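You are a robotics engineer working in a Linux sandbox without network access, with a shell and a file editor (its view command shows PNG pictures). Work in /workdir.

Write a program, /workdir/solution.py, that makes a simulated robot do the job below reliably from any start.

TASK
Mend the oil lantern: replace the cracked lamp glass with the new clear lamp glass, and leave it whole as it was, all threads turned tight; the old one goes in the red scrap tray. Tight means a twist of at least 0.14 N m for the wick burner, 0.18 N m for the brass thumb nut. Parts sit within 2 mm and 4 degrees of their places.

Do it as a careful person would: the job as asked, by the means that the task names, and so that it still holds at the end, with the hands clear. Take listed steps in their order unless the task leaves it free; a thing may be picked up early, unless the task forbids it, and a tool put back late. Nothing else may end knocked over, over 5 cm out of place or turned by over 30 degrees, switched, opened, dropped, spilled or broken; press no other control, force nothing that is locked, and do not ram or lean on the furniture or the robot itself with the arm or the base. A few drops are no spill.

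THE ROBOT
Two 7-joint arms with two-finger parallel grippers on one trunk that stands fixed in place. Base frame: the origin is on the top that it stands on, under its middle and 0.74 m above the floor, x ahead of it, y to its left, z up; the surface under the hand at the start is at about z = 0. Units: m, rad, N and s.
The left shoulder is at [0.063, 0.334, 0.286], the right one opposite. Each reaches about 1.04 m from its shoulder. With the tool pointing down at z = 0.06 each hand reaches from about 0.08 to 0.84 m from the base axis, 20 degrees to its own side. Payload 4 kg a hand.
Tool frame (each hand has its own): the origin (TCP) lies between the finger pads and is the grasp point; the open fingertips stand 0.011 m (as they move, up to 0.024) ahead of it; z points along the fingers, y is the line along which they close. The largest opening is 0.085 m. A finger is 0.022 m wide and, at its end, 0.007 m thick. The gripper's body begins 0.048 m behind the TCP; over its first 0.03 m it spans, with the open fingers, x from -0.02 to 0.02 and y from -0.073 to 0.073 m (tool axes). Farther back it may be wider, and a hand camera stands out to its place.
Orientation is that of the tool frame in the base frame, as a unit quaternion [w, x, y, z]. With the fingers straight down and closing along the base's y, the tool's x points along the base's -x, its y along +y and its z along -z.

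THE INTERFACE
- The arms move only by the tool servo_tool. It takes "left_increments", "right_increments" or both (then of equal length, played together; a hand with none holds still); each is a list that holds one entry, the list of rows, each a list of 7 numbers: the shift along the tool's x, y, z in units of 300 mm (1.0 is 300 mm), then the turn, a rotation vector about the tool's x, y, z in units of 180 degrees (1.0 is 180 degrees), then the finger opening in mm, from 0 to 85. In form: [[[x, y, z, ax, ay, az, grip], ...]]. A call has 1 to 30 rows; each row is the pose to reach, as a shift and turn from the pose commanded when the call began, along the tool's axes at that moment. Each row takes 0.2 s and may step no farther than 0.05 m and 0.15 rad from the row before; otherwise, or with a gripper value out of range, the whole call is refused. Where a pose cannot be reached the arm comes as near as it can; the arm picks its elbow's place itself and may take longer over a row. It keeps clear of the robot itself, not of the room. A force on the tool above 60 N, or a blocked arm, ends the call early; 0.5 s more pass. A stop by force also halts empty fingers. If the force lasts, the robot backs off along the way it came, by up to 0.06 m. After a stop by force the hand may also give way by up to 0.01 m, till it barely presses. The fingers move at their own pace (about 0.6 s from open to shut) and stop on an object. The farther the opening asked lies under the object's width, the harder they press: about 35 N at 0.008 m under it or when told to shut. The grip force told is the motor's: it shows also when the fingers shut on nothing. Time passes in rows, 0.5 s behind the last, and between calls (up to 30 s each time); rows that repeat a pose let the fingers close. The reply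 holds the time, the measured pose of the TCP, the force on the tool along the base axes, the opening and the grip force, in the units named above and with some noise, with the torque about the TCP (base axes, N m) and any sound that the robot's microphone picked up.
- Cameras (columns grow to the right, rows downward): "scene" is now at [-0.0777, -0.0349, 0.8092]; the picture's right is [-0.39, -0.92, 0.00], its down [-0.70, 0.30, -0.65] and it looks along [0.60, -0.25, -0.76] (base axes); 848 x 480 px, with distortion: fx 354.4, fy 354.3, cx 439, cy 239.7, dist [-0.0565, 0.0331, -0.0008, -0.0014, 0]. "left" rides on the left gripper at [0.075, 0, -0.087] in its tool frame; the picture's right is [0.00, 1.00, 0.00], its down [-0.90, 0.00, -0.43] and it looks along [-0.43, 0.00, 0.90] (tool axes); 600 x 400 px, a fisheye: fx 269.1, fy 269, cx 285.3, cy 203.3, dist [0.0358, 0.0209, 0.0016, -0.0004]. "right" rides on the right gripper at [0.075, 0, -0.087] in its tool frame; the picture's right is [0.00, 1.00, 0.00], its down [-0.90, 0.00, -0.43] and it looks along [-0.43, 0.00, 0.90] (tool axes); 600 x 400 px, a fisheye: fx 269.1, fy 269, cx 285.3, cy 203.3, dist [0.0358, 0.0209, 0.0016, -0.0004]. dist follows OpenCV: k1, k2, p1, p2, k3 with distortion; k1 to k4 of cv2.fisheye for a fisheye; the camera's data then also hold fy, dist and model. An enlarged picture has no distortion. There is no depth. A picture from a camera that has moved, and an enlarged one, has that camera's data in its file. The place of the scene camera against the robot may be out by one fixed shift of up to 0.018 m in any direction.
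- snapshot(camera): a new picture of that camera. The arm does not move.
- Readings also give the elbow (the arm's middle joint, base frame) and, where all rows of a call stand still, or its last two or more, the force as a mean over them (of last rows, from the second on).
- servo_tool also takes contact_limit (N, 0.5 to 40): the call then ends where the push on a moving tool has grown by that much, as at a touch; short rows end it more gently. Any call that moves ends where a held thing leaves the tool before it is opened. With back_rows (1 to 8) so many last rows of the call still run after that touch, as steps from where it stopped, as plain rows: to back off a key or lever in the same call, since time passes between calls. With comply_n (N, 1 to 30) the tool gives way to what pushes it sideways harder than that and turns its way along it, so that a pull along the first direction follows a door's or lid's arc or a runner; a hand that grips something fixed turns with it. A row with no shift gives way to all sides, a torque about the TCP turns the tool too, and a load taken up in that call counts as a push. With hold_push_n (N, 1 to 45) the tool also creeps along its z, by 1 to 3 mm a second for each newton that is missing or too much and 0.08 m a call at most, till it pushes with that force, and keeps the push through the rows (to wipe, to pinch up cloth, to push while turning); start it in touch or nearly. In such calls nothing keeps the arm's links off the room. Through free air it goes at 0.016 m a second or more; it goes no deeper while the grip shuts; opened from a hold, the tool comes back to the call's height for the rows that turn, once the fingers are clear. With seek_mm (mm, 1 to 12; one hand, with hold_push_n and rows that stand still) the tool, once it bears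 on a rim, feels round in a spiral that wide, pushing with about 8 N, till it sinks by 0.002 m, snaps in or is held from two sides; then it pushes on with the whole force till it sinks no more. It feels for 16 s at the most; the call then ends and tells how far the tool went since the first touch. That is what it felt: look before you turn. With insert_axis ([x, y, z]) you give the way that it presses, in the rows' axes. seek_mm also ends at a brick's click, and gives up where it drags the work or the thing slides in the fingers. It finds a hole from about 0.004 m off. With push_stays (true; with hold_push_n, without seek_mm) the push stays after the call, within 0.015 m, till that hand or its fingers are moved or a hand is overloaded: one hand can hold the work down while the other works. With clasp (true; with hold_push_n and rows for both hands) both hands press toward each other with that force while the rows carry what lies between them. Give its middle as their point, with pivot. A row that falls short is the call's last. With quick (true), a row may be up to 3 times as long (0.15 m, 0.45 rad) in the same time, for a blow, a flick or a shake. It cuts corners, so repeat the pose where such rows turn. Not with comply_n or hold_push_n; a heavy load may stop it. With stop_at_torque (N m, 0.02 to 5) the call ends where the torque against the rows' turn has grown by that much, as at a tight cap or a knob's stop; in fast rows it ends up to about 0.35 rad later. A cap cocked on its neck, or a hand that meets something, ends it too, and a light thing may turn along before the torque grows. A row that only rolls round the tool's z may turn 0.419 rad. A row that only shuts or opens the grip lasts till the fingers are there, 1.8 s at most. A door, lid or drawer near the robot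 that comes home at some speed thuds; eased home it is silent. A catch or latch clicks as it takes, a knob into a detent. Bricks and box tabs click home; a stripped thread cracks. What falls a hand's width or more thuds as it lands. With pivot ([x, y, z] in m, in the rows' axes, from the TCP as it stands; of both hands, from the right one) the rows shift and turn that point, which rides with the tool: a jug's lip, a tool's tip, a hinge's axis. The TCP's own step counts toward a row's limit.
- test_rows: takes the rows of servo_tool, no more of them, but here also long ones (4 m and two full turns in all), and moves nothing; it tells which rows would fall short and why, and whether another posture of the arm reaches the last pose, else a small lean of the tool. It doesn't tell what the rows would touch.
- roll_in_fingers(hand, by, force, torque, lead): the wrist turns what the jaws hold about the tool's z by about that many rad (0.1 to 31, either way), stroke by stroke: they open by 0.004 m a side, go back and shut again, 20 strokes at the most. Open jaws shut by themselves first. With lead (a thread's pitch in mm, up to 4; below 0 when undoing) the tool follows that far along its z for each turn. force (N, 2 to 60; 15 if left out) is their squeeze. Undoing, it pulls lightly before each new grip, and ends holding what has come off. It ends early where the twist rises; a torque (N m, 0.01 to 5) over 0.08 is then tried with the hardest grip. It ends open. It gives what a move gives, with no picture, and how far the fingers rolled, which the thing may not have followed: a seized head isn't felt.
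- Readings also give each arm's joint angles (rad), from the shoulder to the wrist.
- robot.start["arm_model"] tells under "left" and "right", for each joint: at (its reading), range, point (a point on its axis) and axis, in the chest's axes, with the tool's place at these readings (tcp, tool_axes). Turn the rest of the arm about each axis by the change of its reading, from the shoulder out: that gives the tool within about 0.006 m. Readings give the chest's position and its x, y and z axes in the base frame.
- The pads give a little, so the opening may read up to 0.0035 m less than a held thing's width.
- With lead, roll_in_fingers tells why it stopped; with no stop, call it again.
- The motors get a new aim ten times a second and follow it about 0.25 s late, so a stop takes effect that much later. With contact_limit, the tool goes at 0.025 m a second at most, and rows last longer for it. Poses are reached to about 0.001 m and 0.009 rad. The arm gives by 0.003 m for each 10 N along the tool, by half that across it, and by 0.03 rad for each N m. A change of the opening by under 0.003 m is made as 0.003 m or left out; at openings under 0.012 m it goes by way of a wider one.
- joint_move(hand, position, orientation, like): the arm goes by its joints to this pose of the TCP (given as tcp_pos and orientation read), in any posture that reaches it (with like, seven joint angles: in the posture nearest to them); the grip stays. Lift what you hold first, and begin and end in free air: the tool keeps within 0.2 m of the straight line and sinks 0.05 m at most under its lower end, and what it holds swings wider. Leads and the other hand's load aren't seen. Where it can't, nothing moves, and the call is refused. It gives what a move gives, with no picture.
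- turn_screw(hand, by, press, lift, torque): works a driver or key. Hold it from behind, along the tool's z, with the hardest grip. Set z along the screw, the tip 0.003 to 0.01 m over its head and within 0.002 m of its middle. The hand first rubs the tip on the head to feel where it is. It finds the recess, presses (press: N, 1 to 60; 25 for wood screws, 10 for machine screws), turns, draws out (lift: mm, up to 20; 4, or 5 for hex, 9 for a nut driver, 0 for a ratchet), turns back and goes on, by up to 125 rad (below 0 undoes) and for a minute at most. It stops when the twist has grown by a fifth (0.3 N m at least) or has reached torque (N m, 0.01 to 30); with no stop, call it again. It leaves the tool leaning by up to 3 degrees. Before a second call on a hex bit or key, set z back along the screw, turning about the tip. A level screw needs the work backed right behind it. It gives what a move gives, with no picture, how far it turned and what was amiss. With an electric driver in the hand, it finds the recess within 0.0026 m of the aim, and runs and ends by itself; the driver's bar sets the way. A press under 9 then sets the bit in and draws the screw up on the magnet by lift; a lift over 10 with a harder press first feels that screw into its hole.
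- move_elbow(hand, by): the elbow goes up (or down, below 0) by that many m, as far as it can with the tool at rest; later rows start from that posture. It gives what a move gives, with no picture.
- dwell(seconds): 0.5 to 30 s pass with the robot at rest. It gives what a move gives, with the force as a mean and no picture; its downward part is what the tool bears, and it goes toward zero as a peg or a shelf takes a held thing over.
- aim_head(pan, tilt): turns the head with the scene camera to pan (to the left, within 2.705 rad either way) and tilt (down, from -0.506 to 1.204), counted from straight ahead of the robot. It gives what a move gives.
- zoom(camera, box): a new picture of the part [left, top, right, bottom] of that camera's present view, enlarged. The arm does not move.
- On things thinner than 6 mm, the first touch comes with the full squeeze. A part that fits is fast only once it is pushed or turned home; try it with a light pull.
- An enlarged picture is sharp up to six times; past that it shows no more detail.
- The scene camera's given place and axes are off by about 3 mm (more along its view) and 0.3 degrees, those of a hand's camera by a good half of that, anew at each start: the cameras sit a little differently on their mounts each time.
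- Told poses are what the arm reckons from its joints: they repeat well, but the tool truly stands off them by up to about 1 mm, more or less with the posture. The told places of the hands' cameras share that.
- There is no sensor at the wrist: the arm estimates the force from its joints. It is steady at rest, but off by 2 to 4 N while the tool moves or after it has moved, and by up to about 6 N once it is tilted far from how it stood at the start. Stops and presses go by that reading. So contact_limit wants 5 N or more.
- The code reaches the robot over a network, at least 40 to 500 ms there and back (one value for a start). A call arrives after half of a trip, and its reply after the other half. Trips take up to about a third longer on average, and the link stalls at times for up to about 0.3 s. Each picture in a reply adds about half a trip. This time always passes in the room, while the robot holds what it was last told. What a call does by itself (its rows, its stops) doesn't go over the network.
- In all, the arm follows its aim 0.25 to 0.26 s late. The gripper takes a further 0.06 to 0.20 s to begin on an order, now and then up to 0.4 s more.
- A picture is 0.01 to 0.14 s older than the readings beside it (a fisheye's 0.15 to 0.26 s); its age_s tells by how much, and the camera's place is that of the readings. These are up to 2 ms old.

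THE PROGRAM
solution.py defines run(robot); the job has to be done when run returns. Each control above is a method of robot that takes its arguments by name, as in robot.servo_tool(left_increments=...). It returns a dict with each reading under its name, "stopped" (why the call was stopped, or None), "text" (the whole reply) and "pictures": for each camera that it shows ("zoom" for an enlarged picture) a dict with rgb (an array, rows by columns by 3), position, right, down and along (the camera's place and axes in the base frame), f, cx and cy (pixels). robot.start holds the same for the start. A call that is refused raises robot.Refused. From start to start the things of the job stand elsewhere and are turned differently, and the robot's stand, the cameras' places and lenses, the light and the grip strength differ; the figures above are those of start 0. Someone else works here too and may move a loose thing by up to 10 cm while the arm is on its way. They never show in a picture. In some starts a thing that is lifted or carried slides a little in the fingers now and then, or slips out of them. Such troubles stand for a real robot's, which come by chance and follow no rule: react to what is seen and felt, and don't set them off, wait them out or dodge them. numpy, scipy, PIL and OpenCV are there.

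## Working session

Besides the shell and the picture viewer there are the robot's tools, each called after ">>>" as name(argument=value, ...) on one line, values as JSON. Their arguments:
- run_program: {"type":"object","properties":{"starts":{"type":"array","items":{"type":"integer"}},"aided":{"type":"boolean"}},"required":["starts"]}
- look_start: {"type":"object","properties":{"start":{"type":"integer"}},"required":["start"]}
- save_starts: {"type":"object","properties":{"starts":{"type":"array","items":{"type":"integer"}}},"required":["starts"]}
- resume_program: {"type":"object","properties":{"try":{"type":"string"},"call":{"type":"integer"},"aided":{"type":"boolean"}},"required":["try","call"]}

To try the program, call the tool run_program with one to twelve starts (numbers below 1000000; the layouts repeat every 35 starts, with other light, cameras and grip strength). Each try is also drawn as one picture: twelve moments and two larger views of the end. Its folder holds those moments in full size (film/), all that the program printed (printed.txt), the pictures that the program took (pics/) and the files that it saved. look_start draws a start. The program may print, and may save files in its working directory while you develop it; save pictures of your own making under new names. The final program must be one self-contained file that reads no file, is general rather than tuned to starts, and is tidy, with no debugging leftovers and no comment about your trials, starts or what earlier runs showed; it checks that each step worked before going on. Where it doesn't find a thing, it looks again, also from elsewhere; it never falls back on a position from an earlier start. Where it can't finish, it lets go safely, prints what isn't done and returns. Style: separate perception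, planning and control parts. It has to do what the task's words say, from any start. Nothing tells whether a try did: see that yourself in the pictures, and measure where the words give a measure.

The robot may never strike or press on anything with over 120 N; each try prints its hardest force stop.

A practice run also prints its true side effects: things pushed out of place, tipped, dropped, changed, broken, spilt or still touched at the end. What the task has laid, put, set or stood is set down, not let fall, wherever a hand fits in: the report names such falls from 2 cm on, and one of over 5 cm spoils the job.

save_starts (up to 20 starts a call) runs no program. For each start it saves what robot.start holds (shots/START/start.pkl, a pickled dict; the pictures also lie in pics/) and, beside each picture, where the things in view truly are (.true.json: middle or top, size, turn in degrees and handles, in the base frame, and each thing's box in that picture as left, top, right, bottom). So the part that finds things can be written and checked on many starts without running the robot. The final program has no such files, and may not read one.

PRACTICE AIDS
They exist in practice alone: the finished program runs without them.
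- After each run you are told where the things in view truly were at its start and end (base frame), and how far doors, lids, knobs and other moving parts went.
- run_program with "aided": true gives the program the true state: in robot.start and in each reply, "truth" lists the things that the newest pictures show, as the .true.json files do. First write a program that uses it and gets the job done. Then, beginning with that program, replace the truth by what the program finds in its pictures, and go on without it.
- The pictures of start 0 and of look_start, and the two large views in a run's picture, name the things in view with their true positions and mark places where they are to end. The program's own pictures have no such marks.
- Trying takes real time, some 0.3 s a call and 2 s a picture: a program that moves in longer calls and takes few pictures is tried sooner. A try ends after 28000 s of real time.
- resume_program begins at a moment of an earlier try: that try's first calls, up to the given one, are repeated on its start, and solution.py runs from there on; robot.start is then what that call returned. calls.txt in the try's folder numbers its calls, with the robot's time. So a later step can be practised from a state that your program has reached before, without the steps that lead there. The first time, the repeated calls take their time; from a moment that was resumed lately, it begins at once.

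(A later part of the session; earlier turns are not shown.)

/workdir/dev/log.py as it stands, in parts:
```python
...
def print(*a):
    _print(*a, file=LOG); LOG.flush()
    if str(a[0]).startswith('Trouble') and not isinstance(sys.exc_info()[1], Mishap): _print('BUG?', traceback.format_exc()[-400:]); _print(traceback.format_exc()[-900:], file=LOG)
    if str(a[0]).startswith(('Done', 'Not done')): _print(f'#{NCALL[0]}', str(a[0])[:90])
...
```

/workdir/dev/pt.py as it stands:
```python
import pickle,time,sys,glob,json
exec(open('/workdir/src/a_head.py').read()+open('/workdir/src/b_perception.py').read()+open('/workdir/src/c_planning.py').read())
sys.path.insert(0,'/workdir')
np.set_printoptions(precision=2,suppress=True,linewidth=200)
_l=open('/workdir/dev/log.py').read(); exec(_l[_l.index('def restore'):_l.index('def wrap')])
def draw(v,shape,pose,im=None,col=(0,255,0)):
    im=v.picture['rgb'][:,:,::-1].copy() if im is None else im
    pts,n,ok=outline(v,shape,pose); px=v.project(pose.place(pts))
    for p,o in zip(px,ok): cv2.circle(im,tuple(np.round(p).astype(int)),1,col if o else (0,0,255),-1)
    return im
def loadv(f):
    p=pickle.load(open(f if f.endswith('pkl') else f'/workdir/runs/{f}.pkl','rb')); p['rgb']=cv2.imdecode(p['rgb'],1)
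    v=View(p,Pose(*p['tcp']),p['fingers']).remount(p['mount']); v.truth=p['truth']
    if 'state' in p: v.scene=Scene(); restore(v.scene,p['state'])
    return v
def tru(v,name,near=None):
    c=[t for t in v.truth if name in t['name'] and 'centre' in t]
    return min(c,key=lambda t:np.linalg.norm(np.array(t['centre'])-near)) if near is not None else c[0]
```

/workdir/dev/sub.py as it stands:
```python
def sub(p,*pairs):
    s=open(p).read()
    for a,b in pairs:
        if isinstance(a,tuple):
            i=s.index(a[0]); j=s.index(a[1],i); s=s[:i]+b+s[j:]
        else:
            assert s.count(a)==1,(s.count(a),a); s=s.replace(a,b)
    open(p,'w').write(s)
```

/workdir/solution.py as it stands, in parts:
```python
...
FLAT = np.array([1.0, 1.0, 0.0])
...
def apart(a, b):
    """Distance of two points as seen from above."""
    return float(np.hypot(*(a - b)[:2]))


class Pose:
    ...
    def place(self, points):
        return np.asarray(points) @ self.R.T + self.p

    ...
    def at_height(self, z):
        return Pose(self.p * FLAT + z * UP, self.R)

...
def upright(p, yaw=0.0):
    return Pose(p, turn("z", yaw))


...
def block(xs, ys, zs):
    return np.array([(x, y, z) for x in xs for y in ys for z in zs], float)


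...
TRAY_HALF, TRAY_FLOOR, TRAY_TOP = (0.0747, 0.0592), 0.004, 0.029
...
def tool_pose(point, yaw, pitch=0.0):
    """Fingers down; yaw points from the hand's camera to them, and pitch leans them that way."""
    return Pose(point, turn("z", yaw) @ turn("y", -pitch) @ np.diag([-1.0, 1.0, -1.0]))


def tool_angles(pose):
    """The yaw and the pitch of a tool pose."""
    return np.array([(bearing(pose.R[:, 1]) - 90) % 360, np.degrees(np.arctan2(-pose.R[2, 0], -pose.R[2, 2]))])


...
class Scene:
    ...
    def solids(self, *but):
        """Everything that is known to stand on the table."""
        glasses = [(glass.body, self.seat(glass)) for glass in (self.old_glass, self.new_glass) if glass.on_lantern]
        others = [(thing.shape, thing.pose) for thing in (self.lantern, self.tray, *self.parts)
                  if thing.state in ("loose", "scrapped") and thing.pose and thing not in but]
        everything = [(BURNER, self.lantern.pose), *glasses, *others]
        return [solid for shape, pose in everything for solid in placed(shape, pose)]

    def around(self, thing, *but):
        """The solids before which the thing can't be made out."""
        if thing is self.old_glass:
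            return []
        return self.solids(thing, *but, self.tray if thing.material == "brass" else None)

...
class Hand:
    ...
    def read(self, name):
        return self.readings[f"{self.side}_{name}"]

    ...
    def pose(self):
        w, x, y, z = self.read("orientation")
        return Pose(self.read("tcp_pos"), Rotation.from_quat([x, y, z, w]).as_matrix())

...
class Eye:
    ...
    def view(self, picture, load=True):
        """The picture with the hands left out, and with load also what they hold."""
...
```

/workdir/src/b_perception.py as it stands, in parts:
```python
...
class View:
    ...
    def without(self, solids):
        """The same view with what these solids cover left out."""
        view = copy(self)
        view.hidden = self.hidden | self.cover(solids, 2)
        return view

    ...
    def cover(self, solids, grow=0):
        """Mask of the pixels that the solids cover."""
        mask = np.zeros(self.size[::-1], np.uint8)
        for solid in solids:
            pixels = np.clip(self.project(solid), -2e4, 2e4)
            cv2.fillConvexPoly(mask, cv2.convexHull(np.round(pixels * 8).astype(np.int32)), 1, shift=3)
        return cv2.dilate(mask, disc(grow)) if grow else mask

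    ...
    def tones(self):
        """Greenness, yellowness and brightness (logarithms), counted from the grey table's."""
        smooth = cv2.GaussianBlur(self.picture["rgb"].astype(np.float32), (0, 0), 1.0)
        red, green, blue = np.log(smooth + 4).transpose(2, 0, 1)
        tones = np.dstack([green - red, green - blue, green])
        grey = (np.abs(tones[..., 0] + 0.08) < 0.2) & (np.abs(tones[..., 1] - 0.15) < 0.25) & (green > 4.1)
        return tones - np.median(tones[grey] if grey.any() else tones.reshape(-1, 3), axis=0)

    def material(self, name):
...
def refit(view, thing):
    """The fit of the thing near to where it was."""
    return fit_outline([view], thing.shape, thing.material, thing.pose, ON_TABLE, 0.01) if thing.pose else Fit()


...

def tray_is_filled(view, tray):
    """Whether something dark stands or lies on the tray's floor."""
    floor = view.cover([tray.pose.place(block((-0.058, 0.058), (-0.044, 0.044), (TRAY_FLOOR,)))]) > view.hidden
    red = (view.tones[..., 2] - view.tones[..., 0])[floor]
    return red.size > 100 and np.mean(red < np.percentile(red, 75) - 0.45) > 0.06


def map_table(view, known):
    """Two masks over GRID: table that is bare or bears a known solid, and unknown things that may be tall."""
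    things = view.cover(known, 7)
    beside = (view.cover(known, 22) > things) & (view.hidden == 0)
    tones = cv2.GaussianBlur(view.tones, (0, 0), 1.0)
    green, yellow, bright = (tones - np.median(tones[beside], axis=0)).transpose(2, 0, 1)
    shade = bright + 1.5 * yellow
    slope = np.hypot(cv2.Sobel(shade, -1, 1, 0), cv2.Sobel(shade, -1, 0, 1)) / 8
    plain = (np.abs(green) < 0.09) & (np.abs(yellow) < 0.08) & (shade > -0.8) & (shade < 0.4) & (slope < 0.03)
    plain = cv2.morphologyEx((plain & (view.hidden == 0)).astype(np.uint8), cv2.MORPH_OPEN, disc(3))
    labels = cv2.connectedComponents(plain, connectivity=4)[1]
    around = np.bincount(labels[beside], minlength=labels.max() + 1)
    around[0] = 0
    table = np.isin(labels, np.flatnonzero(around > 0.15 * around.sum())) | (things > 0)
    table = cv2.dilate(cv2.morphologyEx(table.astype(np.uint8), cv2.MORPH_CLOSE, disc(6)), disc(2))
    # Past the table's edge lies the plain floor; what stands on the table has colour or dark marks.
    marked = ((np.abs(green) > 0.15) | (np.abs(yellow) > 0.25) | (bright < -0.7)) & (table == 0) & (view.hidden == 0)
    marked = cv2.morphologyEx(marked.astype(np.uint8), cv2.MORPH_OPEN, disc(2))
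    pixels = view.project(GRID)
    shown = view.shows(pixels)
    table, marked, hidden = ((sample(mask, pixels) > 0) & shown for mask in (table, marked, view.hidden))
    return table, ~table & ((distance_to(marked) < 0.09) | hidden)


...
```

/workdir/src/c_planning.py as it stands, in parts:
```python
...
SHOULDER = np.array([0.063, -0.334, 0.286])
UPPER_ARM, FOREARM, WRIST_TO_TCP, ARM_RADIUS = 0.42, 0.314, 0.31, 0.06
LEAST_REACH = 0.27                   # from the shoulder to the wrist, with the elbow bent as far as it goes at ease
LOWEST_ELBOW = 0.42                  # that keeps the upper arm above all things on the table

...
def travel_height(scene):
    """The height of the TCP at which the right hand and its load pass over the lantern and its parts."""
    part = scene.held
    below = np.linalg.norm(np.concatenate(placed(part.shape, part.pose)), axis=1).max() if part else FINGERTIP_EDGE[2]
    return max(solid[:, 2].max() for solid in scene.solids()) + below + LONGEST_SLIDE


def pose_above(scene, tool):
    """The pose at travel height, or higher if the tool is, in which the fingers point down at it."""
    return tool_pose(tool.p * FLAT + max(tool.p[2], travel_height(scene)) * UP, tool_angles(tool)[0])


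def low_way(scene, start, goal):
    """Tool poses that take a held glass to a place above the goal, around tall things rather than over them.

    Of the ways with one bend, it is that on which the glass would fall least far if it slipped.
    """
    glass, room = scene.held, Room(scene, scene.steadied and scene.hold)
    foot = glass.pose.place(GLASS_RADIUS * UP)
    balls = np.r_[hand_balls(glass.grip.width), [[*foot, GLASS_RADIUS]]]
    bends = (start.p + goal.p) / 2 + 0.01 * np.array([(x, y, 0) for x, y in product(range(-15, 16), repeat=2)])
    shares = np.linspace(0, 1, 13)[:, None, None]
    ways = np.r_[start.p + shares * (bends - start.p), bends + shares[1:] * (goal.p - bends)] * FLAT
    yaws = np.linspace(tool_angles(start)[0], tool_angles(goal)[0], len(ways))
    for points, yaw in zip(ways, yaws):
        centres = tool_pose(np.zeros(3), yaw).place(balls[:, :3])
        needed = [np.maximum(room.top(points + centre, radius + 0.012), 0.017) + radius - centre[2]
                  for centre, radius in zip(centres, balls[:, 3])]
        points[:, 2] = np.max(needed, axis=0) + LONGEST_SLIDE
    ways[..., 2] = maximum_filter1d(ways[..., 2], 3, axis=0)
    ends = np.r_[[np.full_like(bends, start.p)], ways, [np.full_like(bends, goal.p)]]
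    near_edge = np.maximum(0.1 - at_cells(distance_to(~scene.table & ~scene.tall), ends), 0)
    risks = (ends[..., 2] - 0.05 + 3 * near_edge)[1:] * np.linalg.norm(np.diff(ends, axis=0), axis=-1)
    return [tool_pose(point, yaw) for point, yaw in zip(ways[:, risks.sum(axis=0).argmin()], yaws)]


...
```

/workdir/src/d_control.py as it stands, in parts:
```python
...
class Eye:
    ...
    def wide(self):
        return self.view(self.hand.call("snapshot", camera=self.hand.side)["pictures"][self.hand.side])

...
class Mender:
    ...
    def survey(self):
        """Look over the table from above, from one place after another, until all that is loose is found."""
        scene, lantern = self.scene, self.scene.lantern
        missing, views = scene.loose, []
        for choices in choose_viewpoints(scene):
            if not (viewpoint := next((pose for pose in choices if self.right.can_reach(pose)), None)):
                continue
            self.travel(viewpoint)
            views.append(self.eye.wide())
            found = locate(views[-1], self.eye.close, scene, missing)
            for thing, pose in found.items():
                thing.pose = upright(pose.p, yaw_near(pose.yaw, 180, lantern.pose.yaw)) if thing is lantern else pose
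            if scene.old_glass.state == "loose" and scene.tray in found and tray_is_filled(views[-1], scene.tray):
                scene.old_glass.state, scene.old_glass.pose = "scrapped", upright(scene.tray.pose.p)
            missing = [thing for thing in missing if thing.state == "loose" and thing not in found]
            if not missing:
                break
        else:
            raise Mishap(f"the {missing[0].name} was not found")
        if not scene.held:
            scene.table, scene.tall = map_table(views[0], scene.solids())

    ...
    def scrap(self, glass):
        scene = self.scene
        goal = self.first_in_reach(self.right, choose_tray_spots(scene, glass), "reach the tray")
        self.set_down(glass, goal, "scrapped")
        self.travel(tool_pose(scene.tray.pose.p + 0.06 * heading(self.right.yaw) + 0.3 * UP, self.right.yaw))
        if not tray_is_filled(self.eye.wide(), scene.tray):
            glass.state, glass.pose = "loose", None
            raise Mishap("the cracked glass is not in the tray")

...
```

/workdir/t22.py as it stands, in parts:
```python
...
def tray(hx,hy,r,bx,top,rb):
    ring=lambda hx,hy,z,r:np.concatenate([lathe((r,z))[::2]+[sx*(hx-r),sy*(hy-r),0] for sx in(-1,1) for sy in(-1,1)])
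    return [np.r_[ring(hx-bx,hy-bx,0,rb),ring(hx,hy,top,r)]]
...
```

```bash
cd /workdir && ls -la /tmp/tray.pkl || python3 t32.py; cat > t33.py <<'EOF'
import pickle,numpy as np,cv2
rows=pickle.load(open('/tmp/tray.pkl','rb'))
def cur(t):
    r=t[:,2]-t[:,0]; return np.mean(r<np.percentile(r,75)-0.45)
def mk(w,thr,pc=75):
    def f(t):
        r=t@np.array(w); return np.mean(r<np.percentile(r,pc)-thr)
    return f
ms={'cur':cur}
for thr in (0.1,0.15,0.2,0.25,0.3): ms[f'green{thr}']=mk([-1,0,0],thr)
for thr in (0.25,0.3,0.35,0.4): ms[f'red{thr}']=mk([-1,0,1],thr)
for thr in (0.4,0.5,0.6,0.7): ms[f'mix{thr}']=mk([-2,0,1],thr)
for n,f in ms.items():
    out=[]
    for k in ('empty','stand','lie'):
        s=np.sort([f(x['tones']) for x in rows if x['kind']==k])
        out.append(f"{k}({len(s)}) "+str(np.round(s[-4:] if k=='empty' else s[:4],3)))
    print(n,*out)
sel=[]
for k in ('empty','stand','lie'):
    s=sorted([x for x in rows if x['kind']==k],key=lambda x:cur(x['tones']))
    s=s[-8:] if k=='empty' else s[:8]
    ims=[x['im'] for x in s]+[np.zeros((110,130,3),np.uint8)]*(8-len(s))
    sel.append(np.hstack(ims))
cv2.imwrite('v/tray_m.png',cv2.resize(np.vstack(sel),None,fx=1.4,fy=1.4))
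EOF
python3 t33.py
```

```text
-rw-r--r-- 1 agent agent 94810946 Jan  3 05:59 /tmp/tray.pkl
cur empty(728) [0.031 0.032 0.033 0.04 ] stand(324) [0.089 0.126 0.126 0.19 ] lie(113) [0.053 0.061 0.062 0.081]
green0.1 empty(728) [0.323 0.326 0.341 0.351] stand(324) [0.226 0.238 0.254 0.259] lie(113) [0.346 0.356 0.363 0.37 ]
green0.15 empty(728) [0.174 0.181 0.184 0.187] stand(324) [0.159 0.161 0.165 0.174] lie(113) [0.274 0.331 0.335 0.337]
green0.2 empty(728) [0.05  0.051 0.051 0.062] stand(324) [0.114 0.133 0.143 0.145] lie(113) [0.263 0.32  0.323 0.324]
green0.25 empty(728) [0.015 0.016 0.016 0.023] stand(324) [0.096 0.111 0.112 0.115] lie(113) [0.256 0.318 0.319 0.32 ]
green0.3 empty(728) [0.003 0.003 0.003 0.005] stand(324) [0.08  0.086 0.087 0.091] lie(113) [0.25  0.314 0.315 0.315]
red0.25 empty(728) [0.199 0.201 0.203 0.211] stand(324) [0.23  0.232 0.241 0.246] lie(113) [0.159 0.171 0.186 0.19 ]
red0.3 empty(728) [0.126 0.134 0.141 0.146] stand(324) [0.171 0.186 0.195 0.222] lie(113) [0.126 0.137 0.139 0.143]
red0.35 empty(728) [0.08  0.084 0.086 0.089] stand(324) [0.134 0.162 0.165 0.213] lie(113) [0.097 0.104 0.112 0.116]
red0.4 empty(728) [0.052 0.052 0.052 0.056] stand(324) [0.111 0.142 0.144 0.202] lie(113) [0.069 0.08  0.082 0.096]
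mix0.4 empty(728) [0.158 0.165 0.169 0.177] stand(324) [0.18  0.181 0.181 0.19 ] lie(113) [0.22  0.305 0.306 0.307]
mix0.5 empty(728) [0.083 0.088 0.093 0.093] stand(324) [0.137 0.142 0.142 0.147] lie(113) [0.148 0.194 0.197 0.217]
mix0.6 empty(728) [0.046 0.046 0.049 0.05 ] stand(324) [0.082 0.087 0.089 0.091] lie(113) [0.107 0.142 0.147 0.152]
mix0.7 empty(728) [0.023 0.024 0.025 0.033] stand(324) [0.042 0.046 0.048 0.048] lie(113) [0.084 0.102 0.103 0.105]
```

View /workdir/v/tray_m.png

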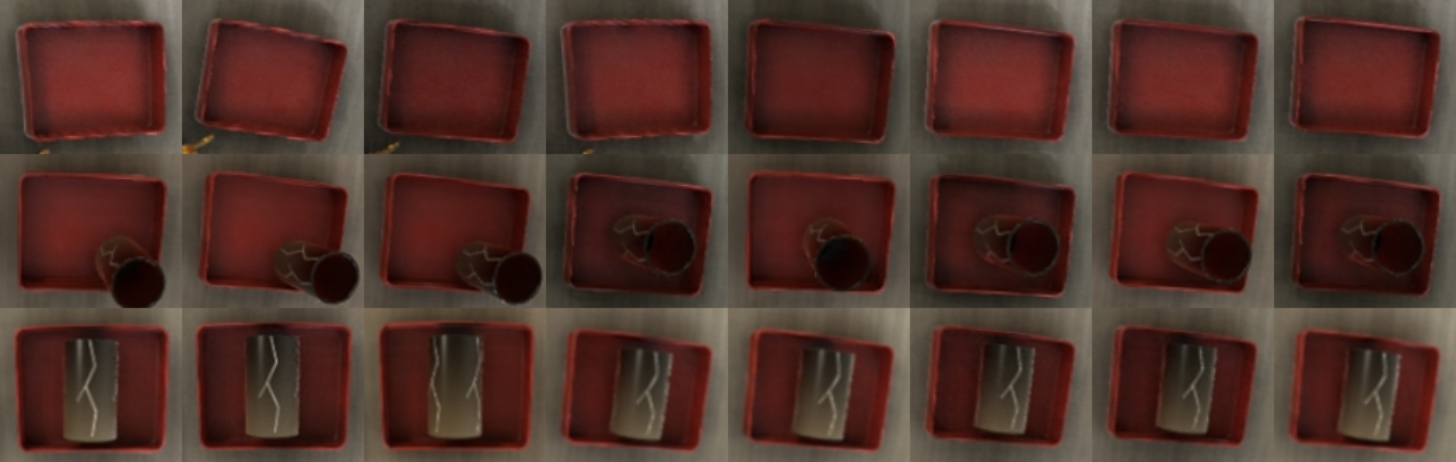

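```bash
cd /workdir && cat > t33.py <<'EOF'
import pickle,numpy as np,cv2
rows=pickle.load(open('/tmp/tray.pkl','rb'))
def ramp(v,l,h): return np.clip((v-l)/(h-l),0,1)
def f(t,thr,br):
    g=t[:,0]; brass=ramp(t[:,1],0.1,0.5)*ramp(g,-0.95,-0.7)
    return np.mean((g>np.percentile(g,25)+thr)&(brass<br))
for thr in (0.28,0.3,0.33):
  for br in (0.5,0.9,2):
    out=[]
    for k in ('empty','stand','lie'):
        s=np.sort([f(x['tones'],thr,br) for x in rows if x['kind']==k])
        out.append(f"{k}({len(s)}) "+str(np.round(s[-4:] if k=='empty' else s[:4],3)))
    print(thr,br,*out)
EOF
python3 t33.py; sed -n 50,85p src/c_planning.py; cat mk.sh; cat dev/pt.py; ls runs | tail -30
```

```text
0.28 0.5 empty(728) [0.005 0.008 0.008 0.011] stand(324) [0.088 0.098 0.099 0.1  ] lie(113) [0.252 0.316 0.316 0.316]
0.28 0.9 empty(728) [0.005 0.008 0.008 0.011] stand(324) [0.088 0.098 0.099 0.1  ] lie(113) [0.252 0.316 0.316 0.316]
0.28 2 empty(728) [0.005 0.008 0.008 0.011] stand(324) [0.088 0.098 0.099 0.1  ] lie(113) [0.252 0.316 0.316 0.316]
0.3 0.5 empty(728) [0.003 0.003 0.003 0.005] stand(324) [0.08  0.086 0.087 0.091] lie(113) [0.25  0.314 0.315 0.315]
0.3 0.9 empty(728) [0.003 0.003 0.003 0.005] stand(324) [0.08  0.086 0.087 0.091] lie(113) [0.25  0.314 0.315 0.315]
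0.3 2 empty(728) [0.003 0.003 0.003 0.005] stand(324) [0.08  0.086 0.087 0.091] lie(113) [0.25  0.314 0.315 0.315]
0.33 0.5 empty(728) [0.    0.001 0.002 0.002] stand(324) [0.067 0.068 0.07  0.07 ] lie(113) [0.244 0.311 0.312 0.312]
0.33 0.9 empty(728) [0.    0.001 0.002 0.002] stand(324) [0.067 0.068 0.07  0.07 ] lie(113) [0.244 0.311 0.312 0.312]
0.33 2 empty(728) [0.    0.001 0.002 0.002] stand(324) [0.067 0.068 0.07  0.07 ] lie(113) [0.244 0.311 0.312 0.312]
        for solid in sorted(solids, key=lambda solid: solid[:, 2].max()):
            cells = np.round((solid[:, :2] - GRID[0, 0, :2]) / GRID_STEP)[:, ::-1].astype(np.int32)
            layer = cv2.fillConvexPoly(np.full_like(self.heights, -1), cv2.convexHull(cells), float(solid[:, 2].max()))
            self.heights = np.maximum(self.heights, layer)
        self.distances, self.tops = {}, {}

    def top(self, points, radius):
        """The height of the tallest thing within the radius of each point."""
        cells = int(np.ceil(radius / GRID_STEP))
        if cells not in self.tops:
            self.tops[cells] = cv2.dilate(self.heights, disc(cells))
        return at_cells(self.tops[cells], points)

    def beside(self, points, height):
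        """Distance from the points to the nearest thing that reaches above the height."""
        level = int(np.floor(height / 0.005))
        if level not in self.distances:
            self.distances[level] = distance_to(self.heights > level * 0.005)
        cells = (points[..., 1::-1] - GRID[0, 0, 1::-1]) / GRID_STEP
        rows = cells if cells.ndim == 3 else cells.reshape(-1, 1, 2)
        return sample(self.distances[level], rows).reshape(cells.shape[:-1])

    def for_arm(self, tool, opening, shifts=np.zeros(3)):
        """The least gap around the right hand and forearm on their way straight down into the pose.

        The pose is shifted over the table by each of the shifts. Where the arm would be strained the gap is -1.
        """
        yaw, pitch = tool_angles(tool)
        poses = (tool, pose_before(tool, tool.p[2]), tool_pose(tool.p, yaw)) if abs(pitch) > 5 else (tool,)
        centres = [(pose.place(ball[:3]), ball[3]) for pose in poses for ball in hand_balls(opening)]
        gaps = [self.beside(shifts + centre, centre[2] - radius) - radius for centre, radius in centres]
        wrist = tool.place(-WRIST_TO_TCP * UP)
        elbow = elbow_for(shifts + wrist)
        forearm = elbow - shifts - wrist
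        for share in (0, 0.25, 0.5):
            underside = wrist[2] + share * (LOWEST_ELBOW - wrist[2]) - ARM_RADIUS
cat src/a_head.py src/b_perception.py src/c_planning.py src/d_control.py "$@" > solution.py; python3 -m py_compile solution.py
import pickle,time,sys,glob,json
exec(open('/workdir/src/a_head.py').read()+open('/workdir/src/b_perception.py').read()+open('/workdir/src/c_planning.py').read())
sys.path.insert(0,'/workdir')
np.set_printoptions(precision=2,suppress=True,linewidth=200)
_l=open('/workdir/dev/log.py').read(); exec(_l[_l.index('def restore'):_l.index('def wrap')])
def draw(v,shape,pose,im=None,col=(0,255,0)):
    im=v.picture['rgb'][:,:,::-1].copy() if im is None else im
    pts,n,ok=outline(v,shape,pose); px=v.project(pose.place(pts))
    for p,o in zip(px,ok): cv2.circle(im,tuple(np.round(p).astype(int)),1,col if o else (0,0,255),-1)
    return im
def loadv(f):
    p=pickle.load(open(f if f.endswith('pkl') else f'/workdir/runs/{f}.pkl','rb')); p['rgb']=cv2.imdecode(p['rgb'],1)
    v=View(p,Pose(*p['tcp']),p['fingers']).remount(p['mount']); v.truth=p['truth']
    if 'state' in p: v.scene=Scene(); restore(v.scene,p['state'])
    return v
def tru(v,name,near=None):
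    c=[t for t in v.truth if name in t['name'] and 'centre' in t]
    return min(c,key=lambda t:np.linalg.norm(np.array(t['centre'])-near)) if near is not None else c[0]
020_start72
020_start73
020_start74
021_start75
021_start76
021_start77
021_start78
021_start79
021_start80
021_start81
021_start82
021_start84
021_start85
021_start86
021_start87
022_start84
023_start84
024_start88
024_start89
024_start90
024_start91
024_start92
024_start93
024_start94
024_start95
024_start96
024_start97
024_start98
024_start99
025_start95
```

```bash
cd /workdir && python3 - <<'EOF'
import pickle,glob,numpy as np
c=[pickle.load(open(f,'rb')) for f in glob.glob('shots/*/start.pkl')]
p=np.array([x['chest position'] for x in c]); print(len(c),p.min(0),p.max(0))
EOF
python3 - <<'EOF'
exec(open('dev/sub.py').read())
sub('src/b_perception.py',(('def tray_is_filled','def map_table'),'''def tray_is_filled(view, tray):
    """Whether something that is neither red nor brass stands or lies on the tray's floor."""
    floor = view.cover([tray.pose.place(block((-0.058, 0.058), (-0.044, 0.044), (TRAY_FLOOR,)))]) > view.hidden
    green, brass = view.tones[floor, 0], view.material("brass")[floor]
    return green.size > 100 and np.mean((green > np.percentile(green, 25) + 0.3) & (brass < 0.5)) > 0.03


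'''))
sub('src/c_planning.py',
(('def pose_above','def low_way'),'''def pose_above(scene, tool):
    """The pose at travel height, or higher if the tool is, in which the fingers point down at it.

    The arm reaches less far up there, so for a far place the pose lies a little nearer.
    """
    height, out = max(tool.p[2], travel_height(scene)), (tool.p - SHOULDER) * FLAT
    reach = np.sqrt(MOST_REACH ** 2 - (height + WRIST_TO_TCP - SHOULDER[2]) ** 2)
    return tool_pose(SHOULDER + out * min(1, reach / np.linalg.norm(out)), tool_angles(tool)[0]).at_height(height)


'''),
('''LEAST_REACH = 0.27                   # from the shoulder to the wrist, with the elbow bent as far as it goes at ease
LOWEST_ELBOW = 0.42                  # that keeps the upper arm above all things on the table''',
'''LEAST_REACH, MOST_REACH = 0.27, 0.722  # from the shoulder to the wrist, as far as the elbow bends and stretches at ease
LOWEST_ELBOW = 0.42                    # that keeps the upper arm above all things on the table'''))
EOF
sh mk.sh; awk 'length>120' solution.py; grep -n "pose_above" solution.py; diff old/solution_024.py solution.py
```

```text
34 [-2.000e-04 -3.000e-04  2.856e-01] [2.00e-04 2.00e-04 2.86e-01]
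786:def pose_above(scene, tool):
1287:        right, above = self.right, pose_above(self.scene, goal)
1289:            right.move(pose_above(self.scene, right.aim))
1306:            if hand.can_reach(*([pose_above(self.scene, pose)] if hand is self.right else []), pose):
619c619
<     """Whether something dark stands or lies on the tray's floor."""
---
>     """Whether something that is neither red nor brass stands or lies on the tray's floor."""
621,622c621,622
<     red = (view.tones[..., 2] - view.tones[..., 0])[floor]
<     return red.size > 100 and np.mean(red < np.percentile(red, 75) - 0.45) > 0.06
---
>     green, brass = view.tones[floor, 0], view.material("brass")[floor]
>     return green.size > 100 and np.mean((green > np.percentile(green, 25) + 0.3) & (brass < 0.5)) > 0.03
674,675c674,675
< LEAST_REACH = 0.27                   # from the shoulder to the wrist, with the elbow bent as far as it goes at ease
< LOWEST_ELBOW = 0.42                  # that keeps the upper arm above all things on the table
---
> LEAST_REACH, MOST_REACH = 0.27, 0.722  # from the shoulder to the wrist, as far as the elbow bends and stretches at ease
> LOWEST_ELBOW = 0.42                    # that keeps the upper arm above all things on the table
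787,788c787,793
<     """The pose at travel height, or higher if the tool is, in which the fingers point down at it."""
<     return tool_pose(tool.p * FLAT + max(tool.p[2], travel_height(scene)) * UP, tool_angles(tool)[0])
---
>     """The pose at travel height, or higher if the tool is, in which the fingers point down at it.
> 
>     The arm reaches less far up there, so for a far place the pose lies a little nearer.
>     """
>     height, out = max(tool.p[2], travel_height(scene)), (tool.p - SHOULDER) * FLAT
>     reach = np.sqrt(MOST_REACH ** 2 - (height + WRIST_TO_TCP - SHOULDER[2]) ** 2)
>     return tool_pose(SHOULDER + out * min(1, reach / np.linalg.norm(out)), tool_angles(tool)[0]).at_height(height)
```

```bash
cd /workdir && python3 - <<'EOF'
exec(open('dev/sub.py').read())
sub('src/b_perception.py',(('def tray_is_filled','def map_table'),'''def tray_is_filled(view, scene):
    """Whether the cracked glass is seen before the tray's floor: a patch that is not red, and no other thing."""
    floor = view.cover([scene.tray.pose.place(block((-0.058, 0.058), (-0.044, 0.044), (TRAY_FLOOR,)))])
    floor = floor > view.without(scene.solids(scene.tray, scene.old_glass)).hidden
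    green, brass = view.tones[floor, 0], view.material("brass")[floor]
    return green.size > 100 and np.mean((green > np.percentile(green, 25) + 0.3) & (brass < 0.5)) > 0.03


'''))
sub('src/d_control.py',
('''        scene, lantern = self.scene, self.scene.lantern
        missing, views = scene.loose, []''','''        scene, lantern, tray, glass = self.scene, self.scene.lantern, self.scene.tray, self.scene.old_glass
        missing, views = scene.loose, []'''),
('''            if scene.old_glass.state == "loose" and scene.tray in found and tray_is_filled(views[-1], scene.tray):
                scene.old_glass.state, scene.old_glass.pose = "scrapped", upright(scene.tray.pose.p)
            missing = [thing for thing in missing if thing.state == "loose" and thing not in found]
            if not missing:
''','''            missing = [thing for thing in missing if thing not in found]
            if glass.state == "loose" and tray in found and tray_is_filled(views[-1], scene):
                if glass in missing or apart(glass.middle, tray.pose.p) < TRAY_HALF[0]:
                    glass.state, glass.pose = "scrapped", upright(tray.pose.p)
            if not (missing := [thing for thing in missing if thing.state == "loose"]):
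'''),
('tray_is_filled(self.eye.wide(), scene.tray)','tray_is_filled(self.eye.wide(), scene)'))
EOF
sh mk.sh; awk 'length>120' solution.py
cat > t34.py <<'EOF'
exec(open('dev/pt.py').read())
import os,collections
res=collections.Counter()
for f in sorted(glob.glob('runs/0[12][0-9]_*/v*.pkl')):
    if f[5:8]<'016' or os.path.getsize(f)>700000: continue
    p=pickle.load(open(f,'rb'))
    if p.get('model')!='fisheye' or p['tcp'][0][2]<0.28 or 'state' not in p: continue
    try: v=loadv(f); t=tru(v,'scrap tray')
    except Exception as e: continue
    if v.scene.lantern.pose is None: continue
    tray=v.scene.tray; tray.pose=upright(np.array(t['centre'])*FLAT,t['yaw'])
    g=[x for x in v.truth if 'cracked' in x['name'] and 'centre' in x]
    inside=bool(g) and apart(np.array(g[0]['centre']),tray.pose.p)<0.055 and g[0]['centre'][2]<0.06
    fit=refit(v.without(v.scene.around(tray)),tray)
    if fit.score<=0.7: res['notfound',inside]+=1; continue
    tray.pose=fit.pose
    r=bool(tray_is_filled(v,v.scene)); res[inside,r]+=1
    if r!=inside: print(f,inside,r,v.scene.old_glass.state)
print(res)
EOF
python3 t34.py
```

```text
Counter({(False, False): 741, (True, True): 468})
```

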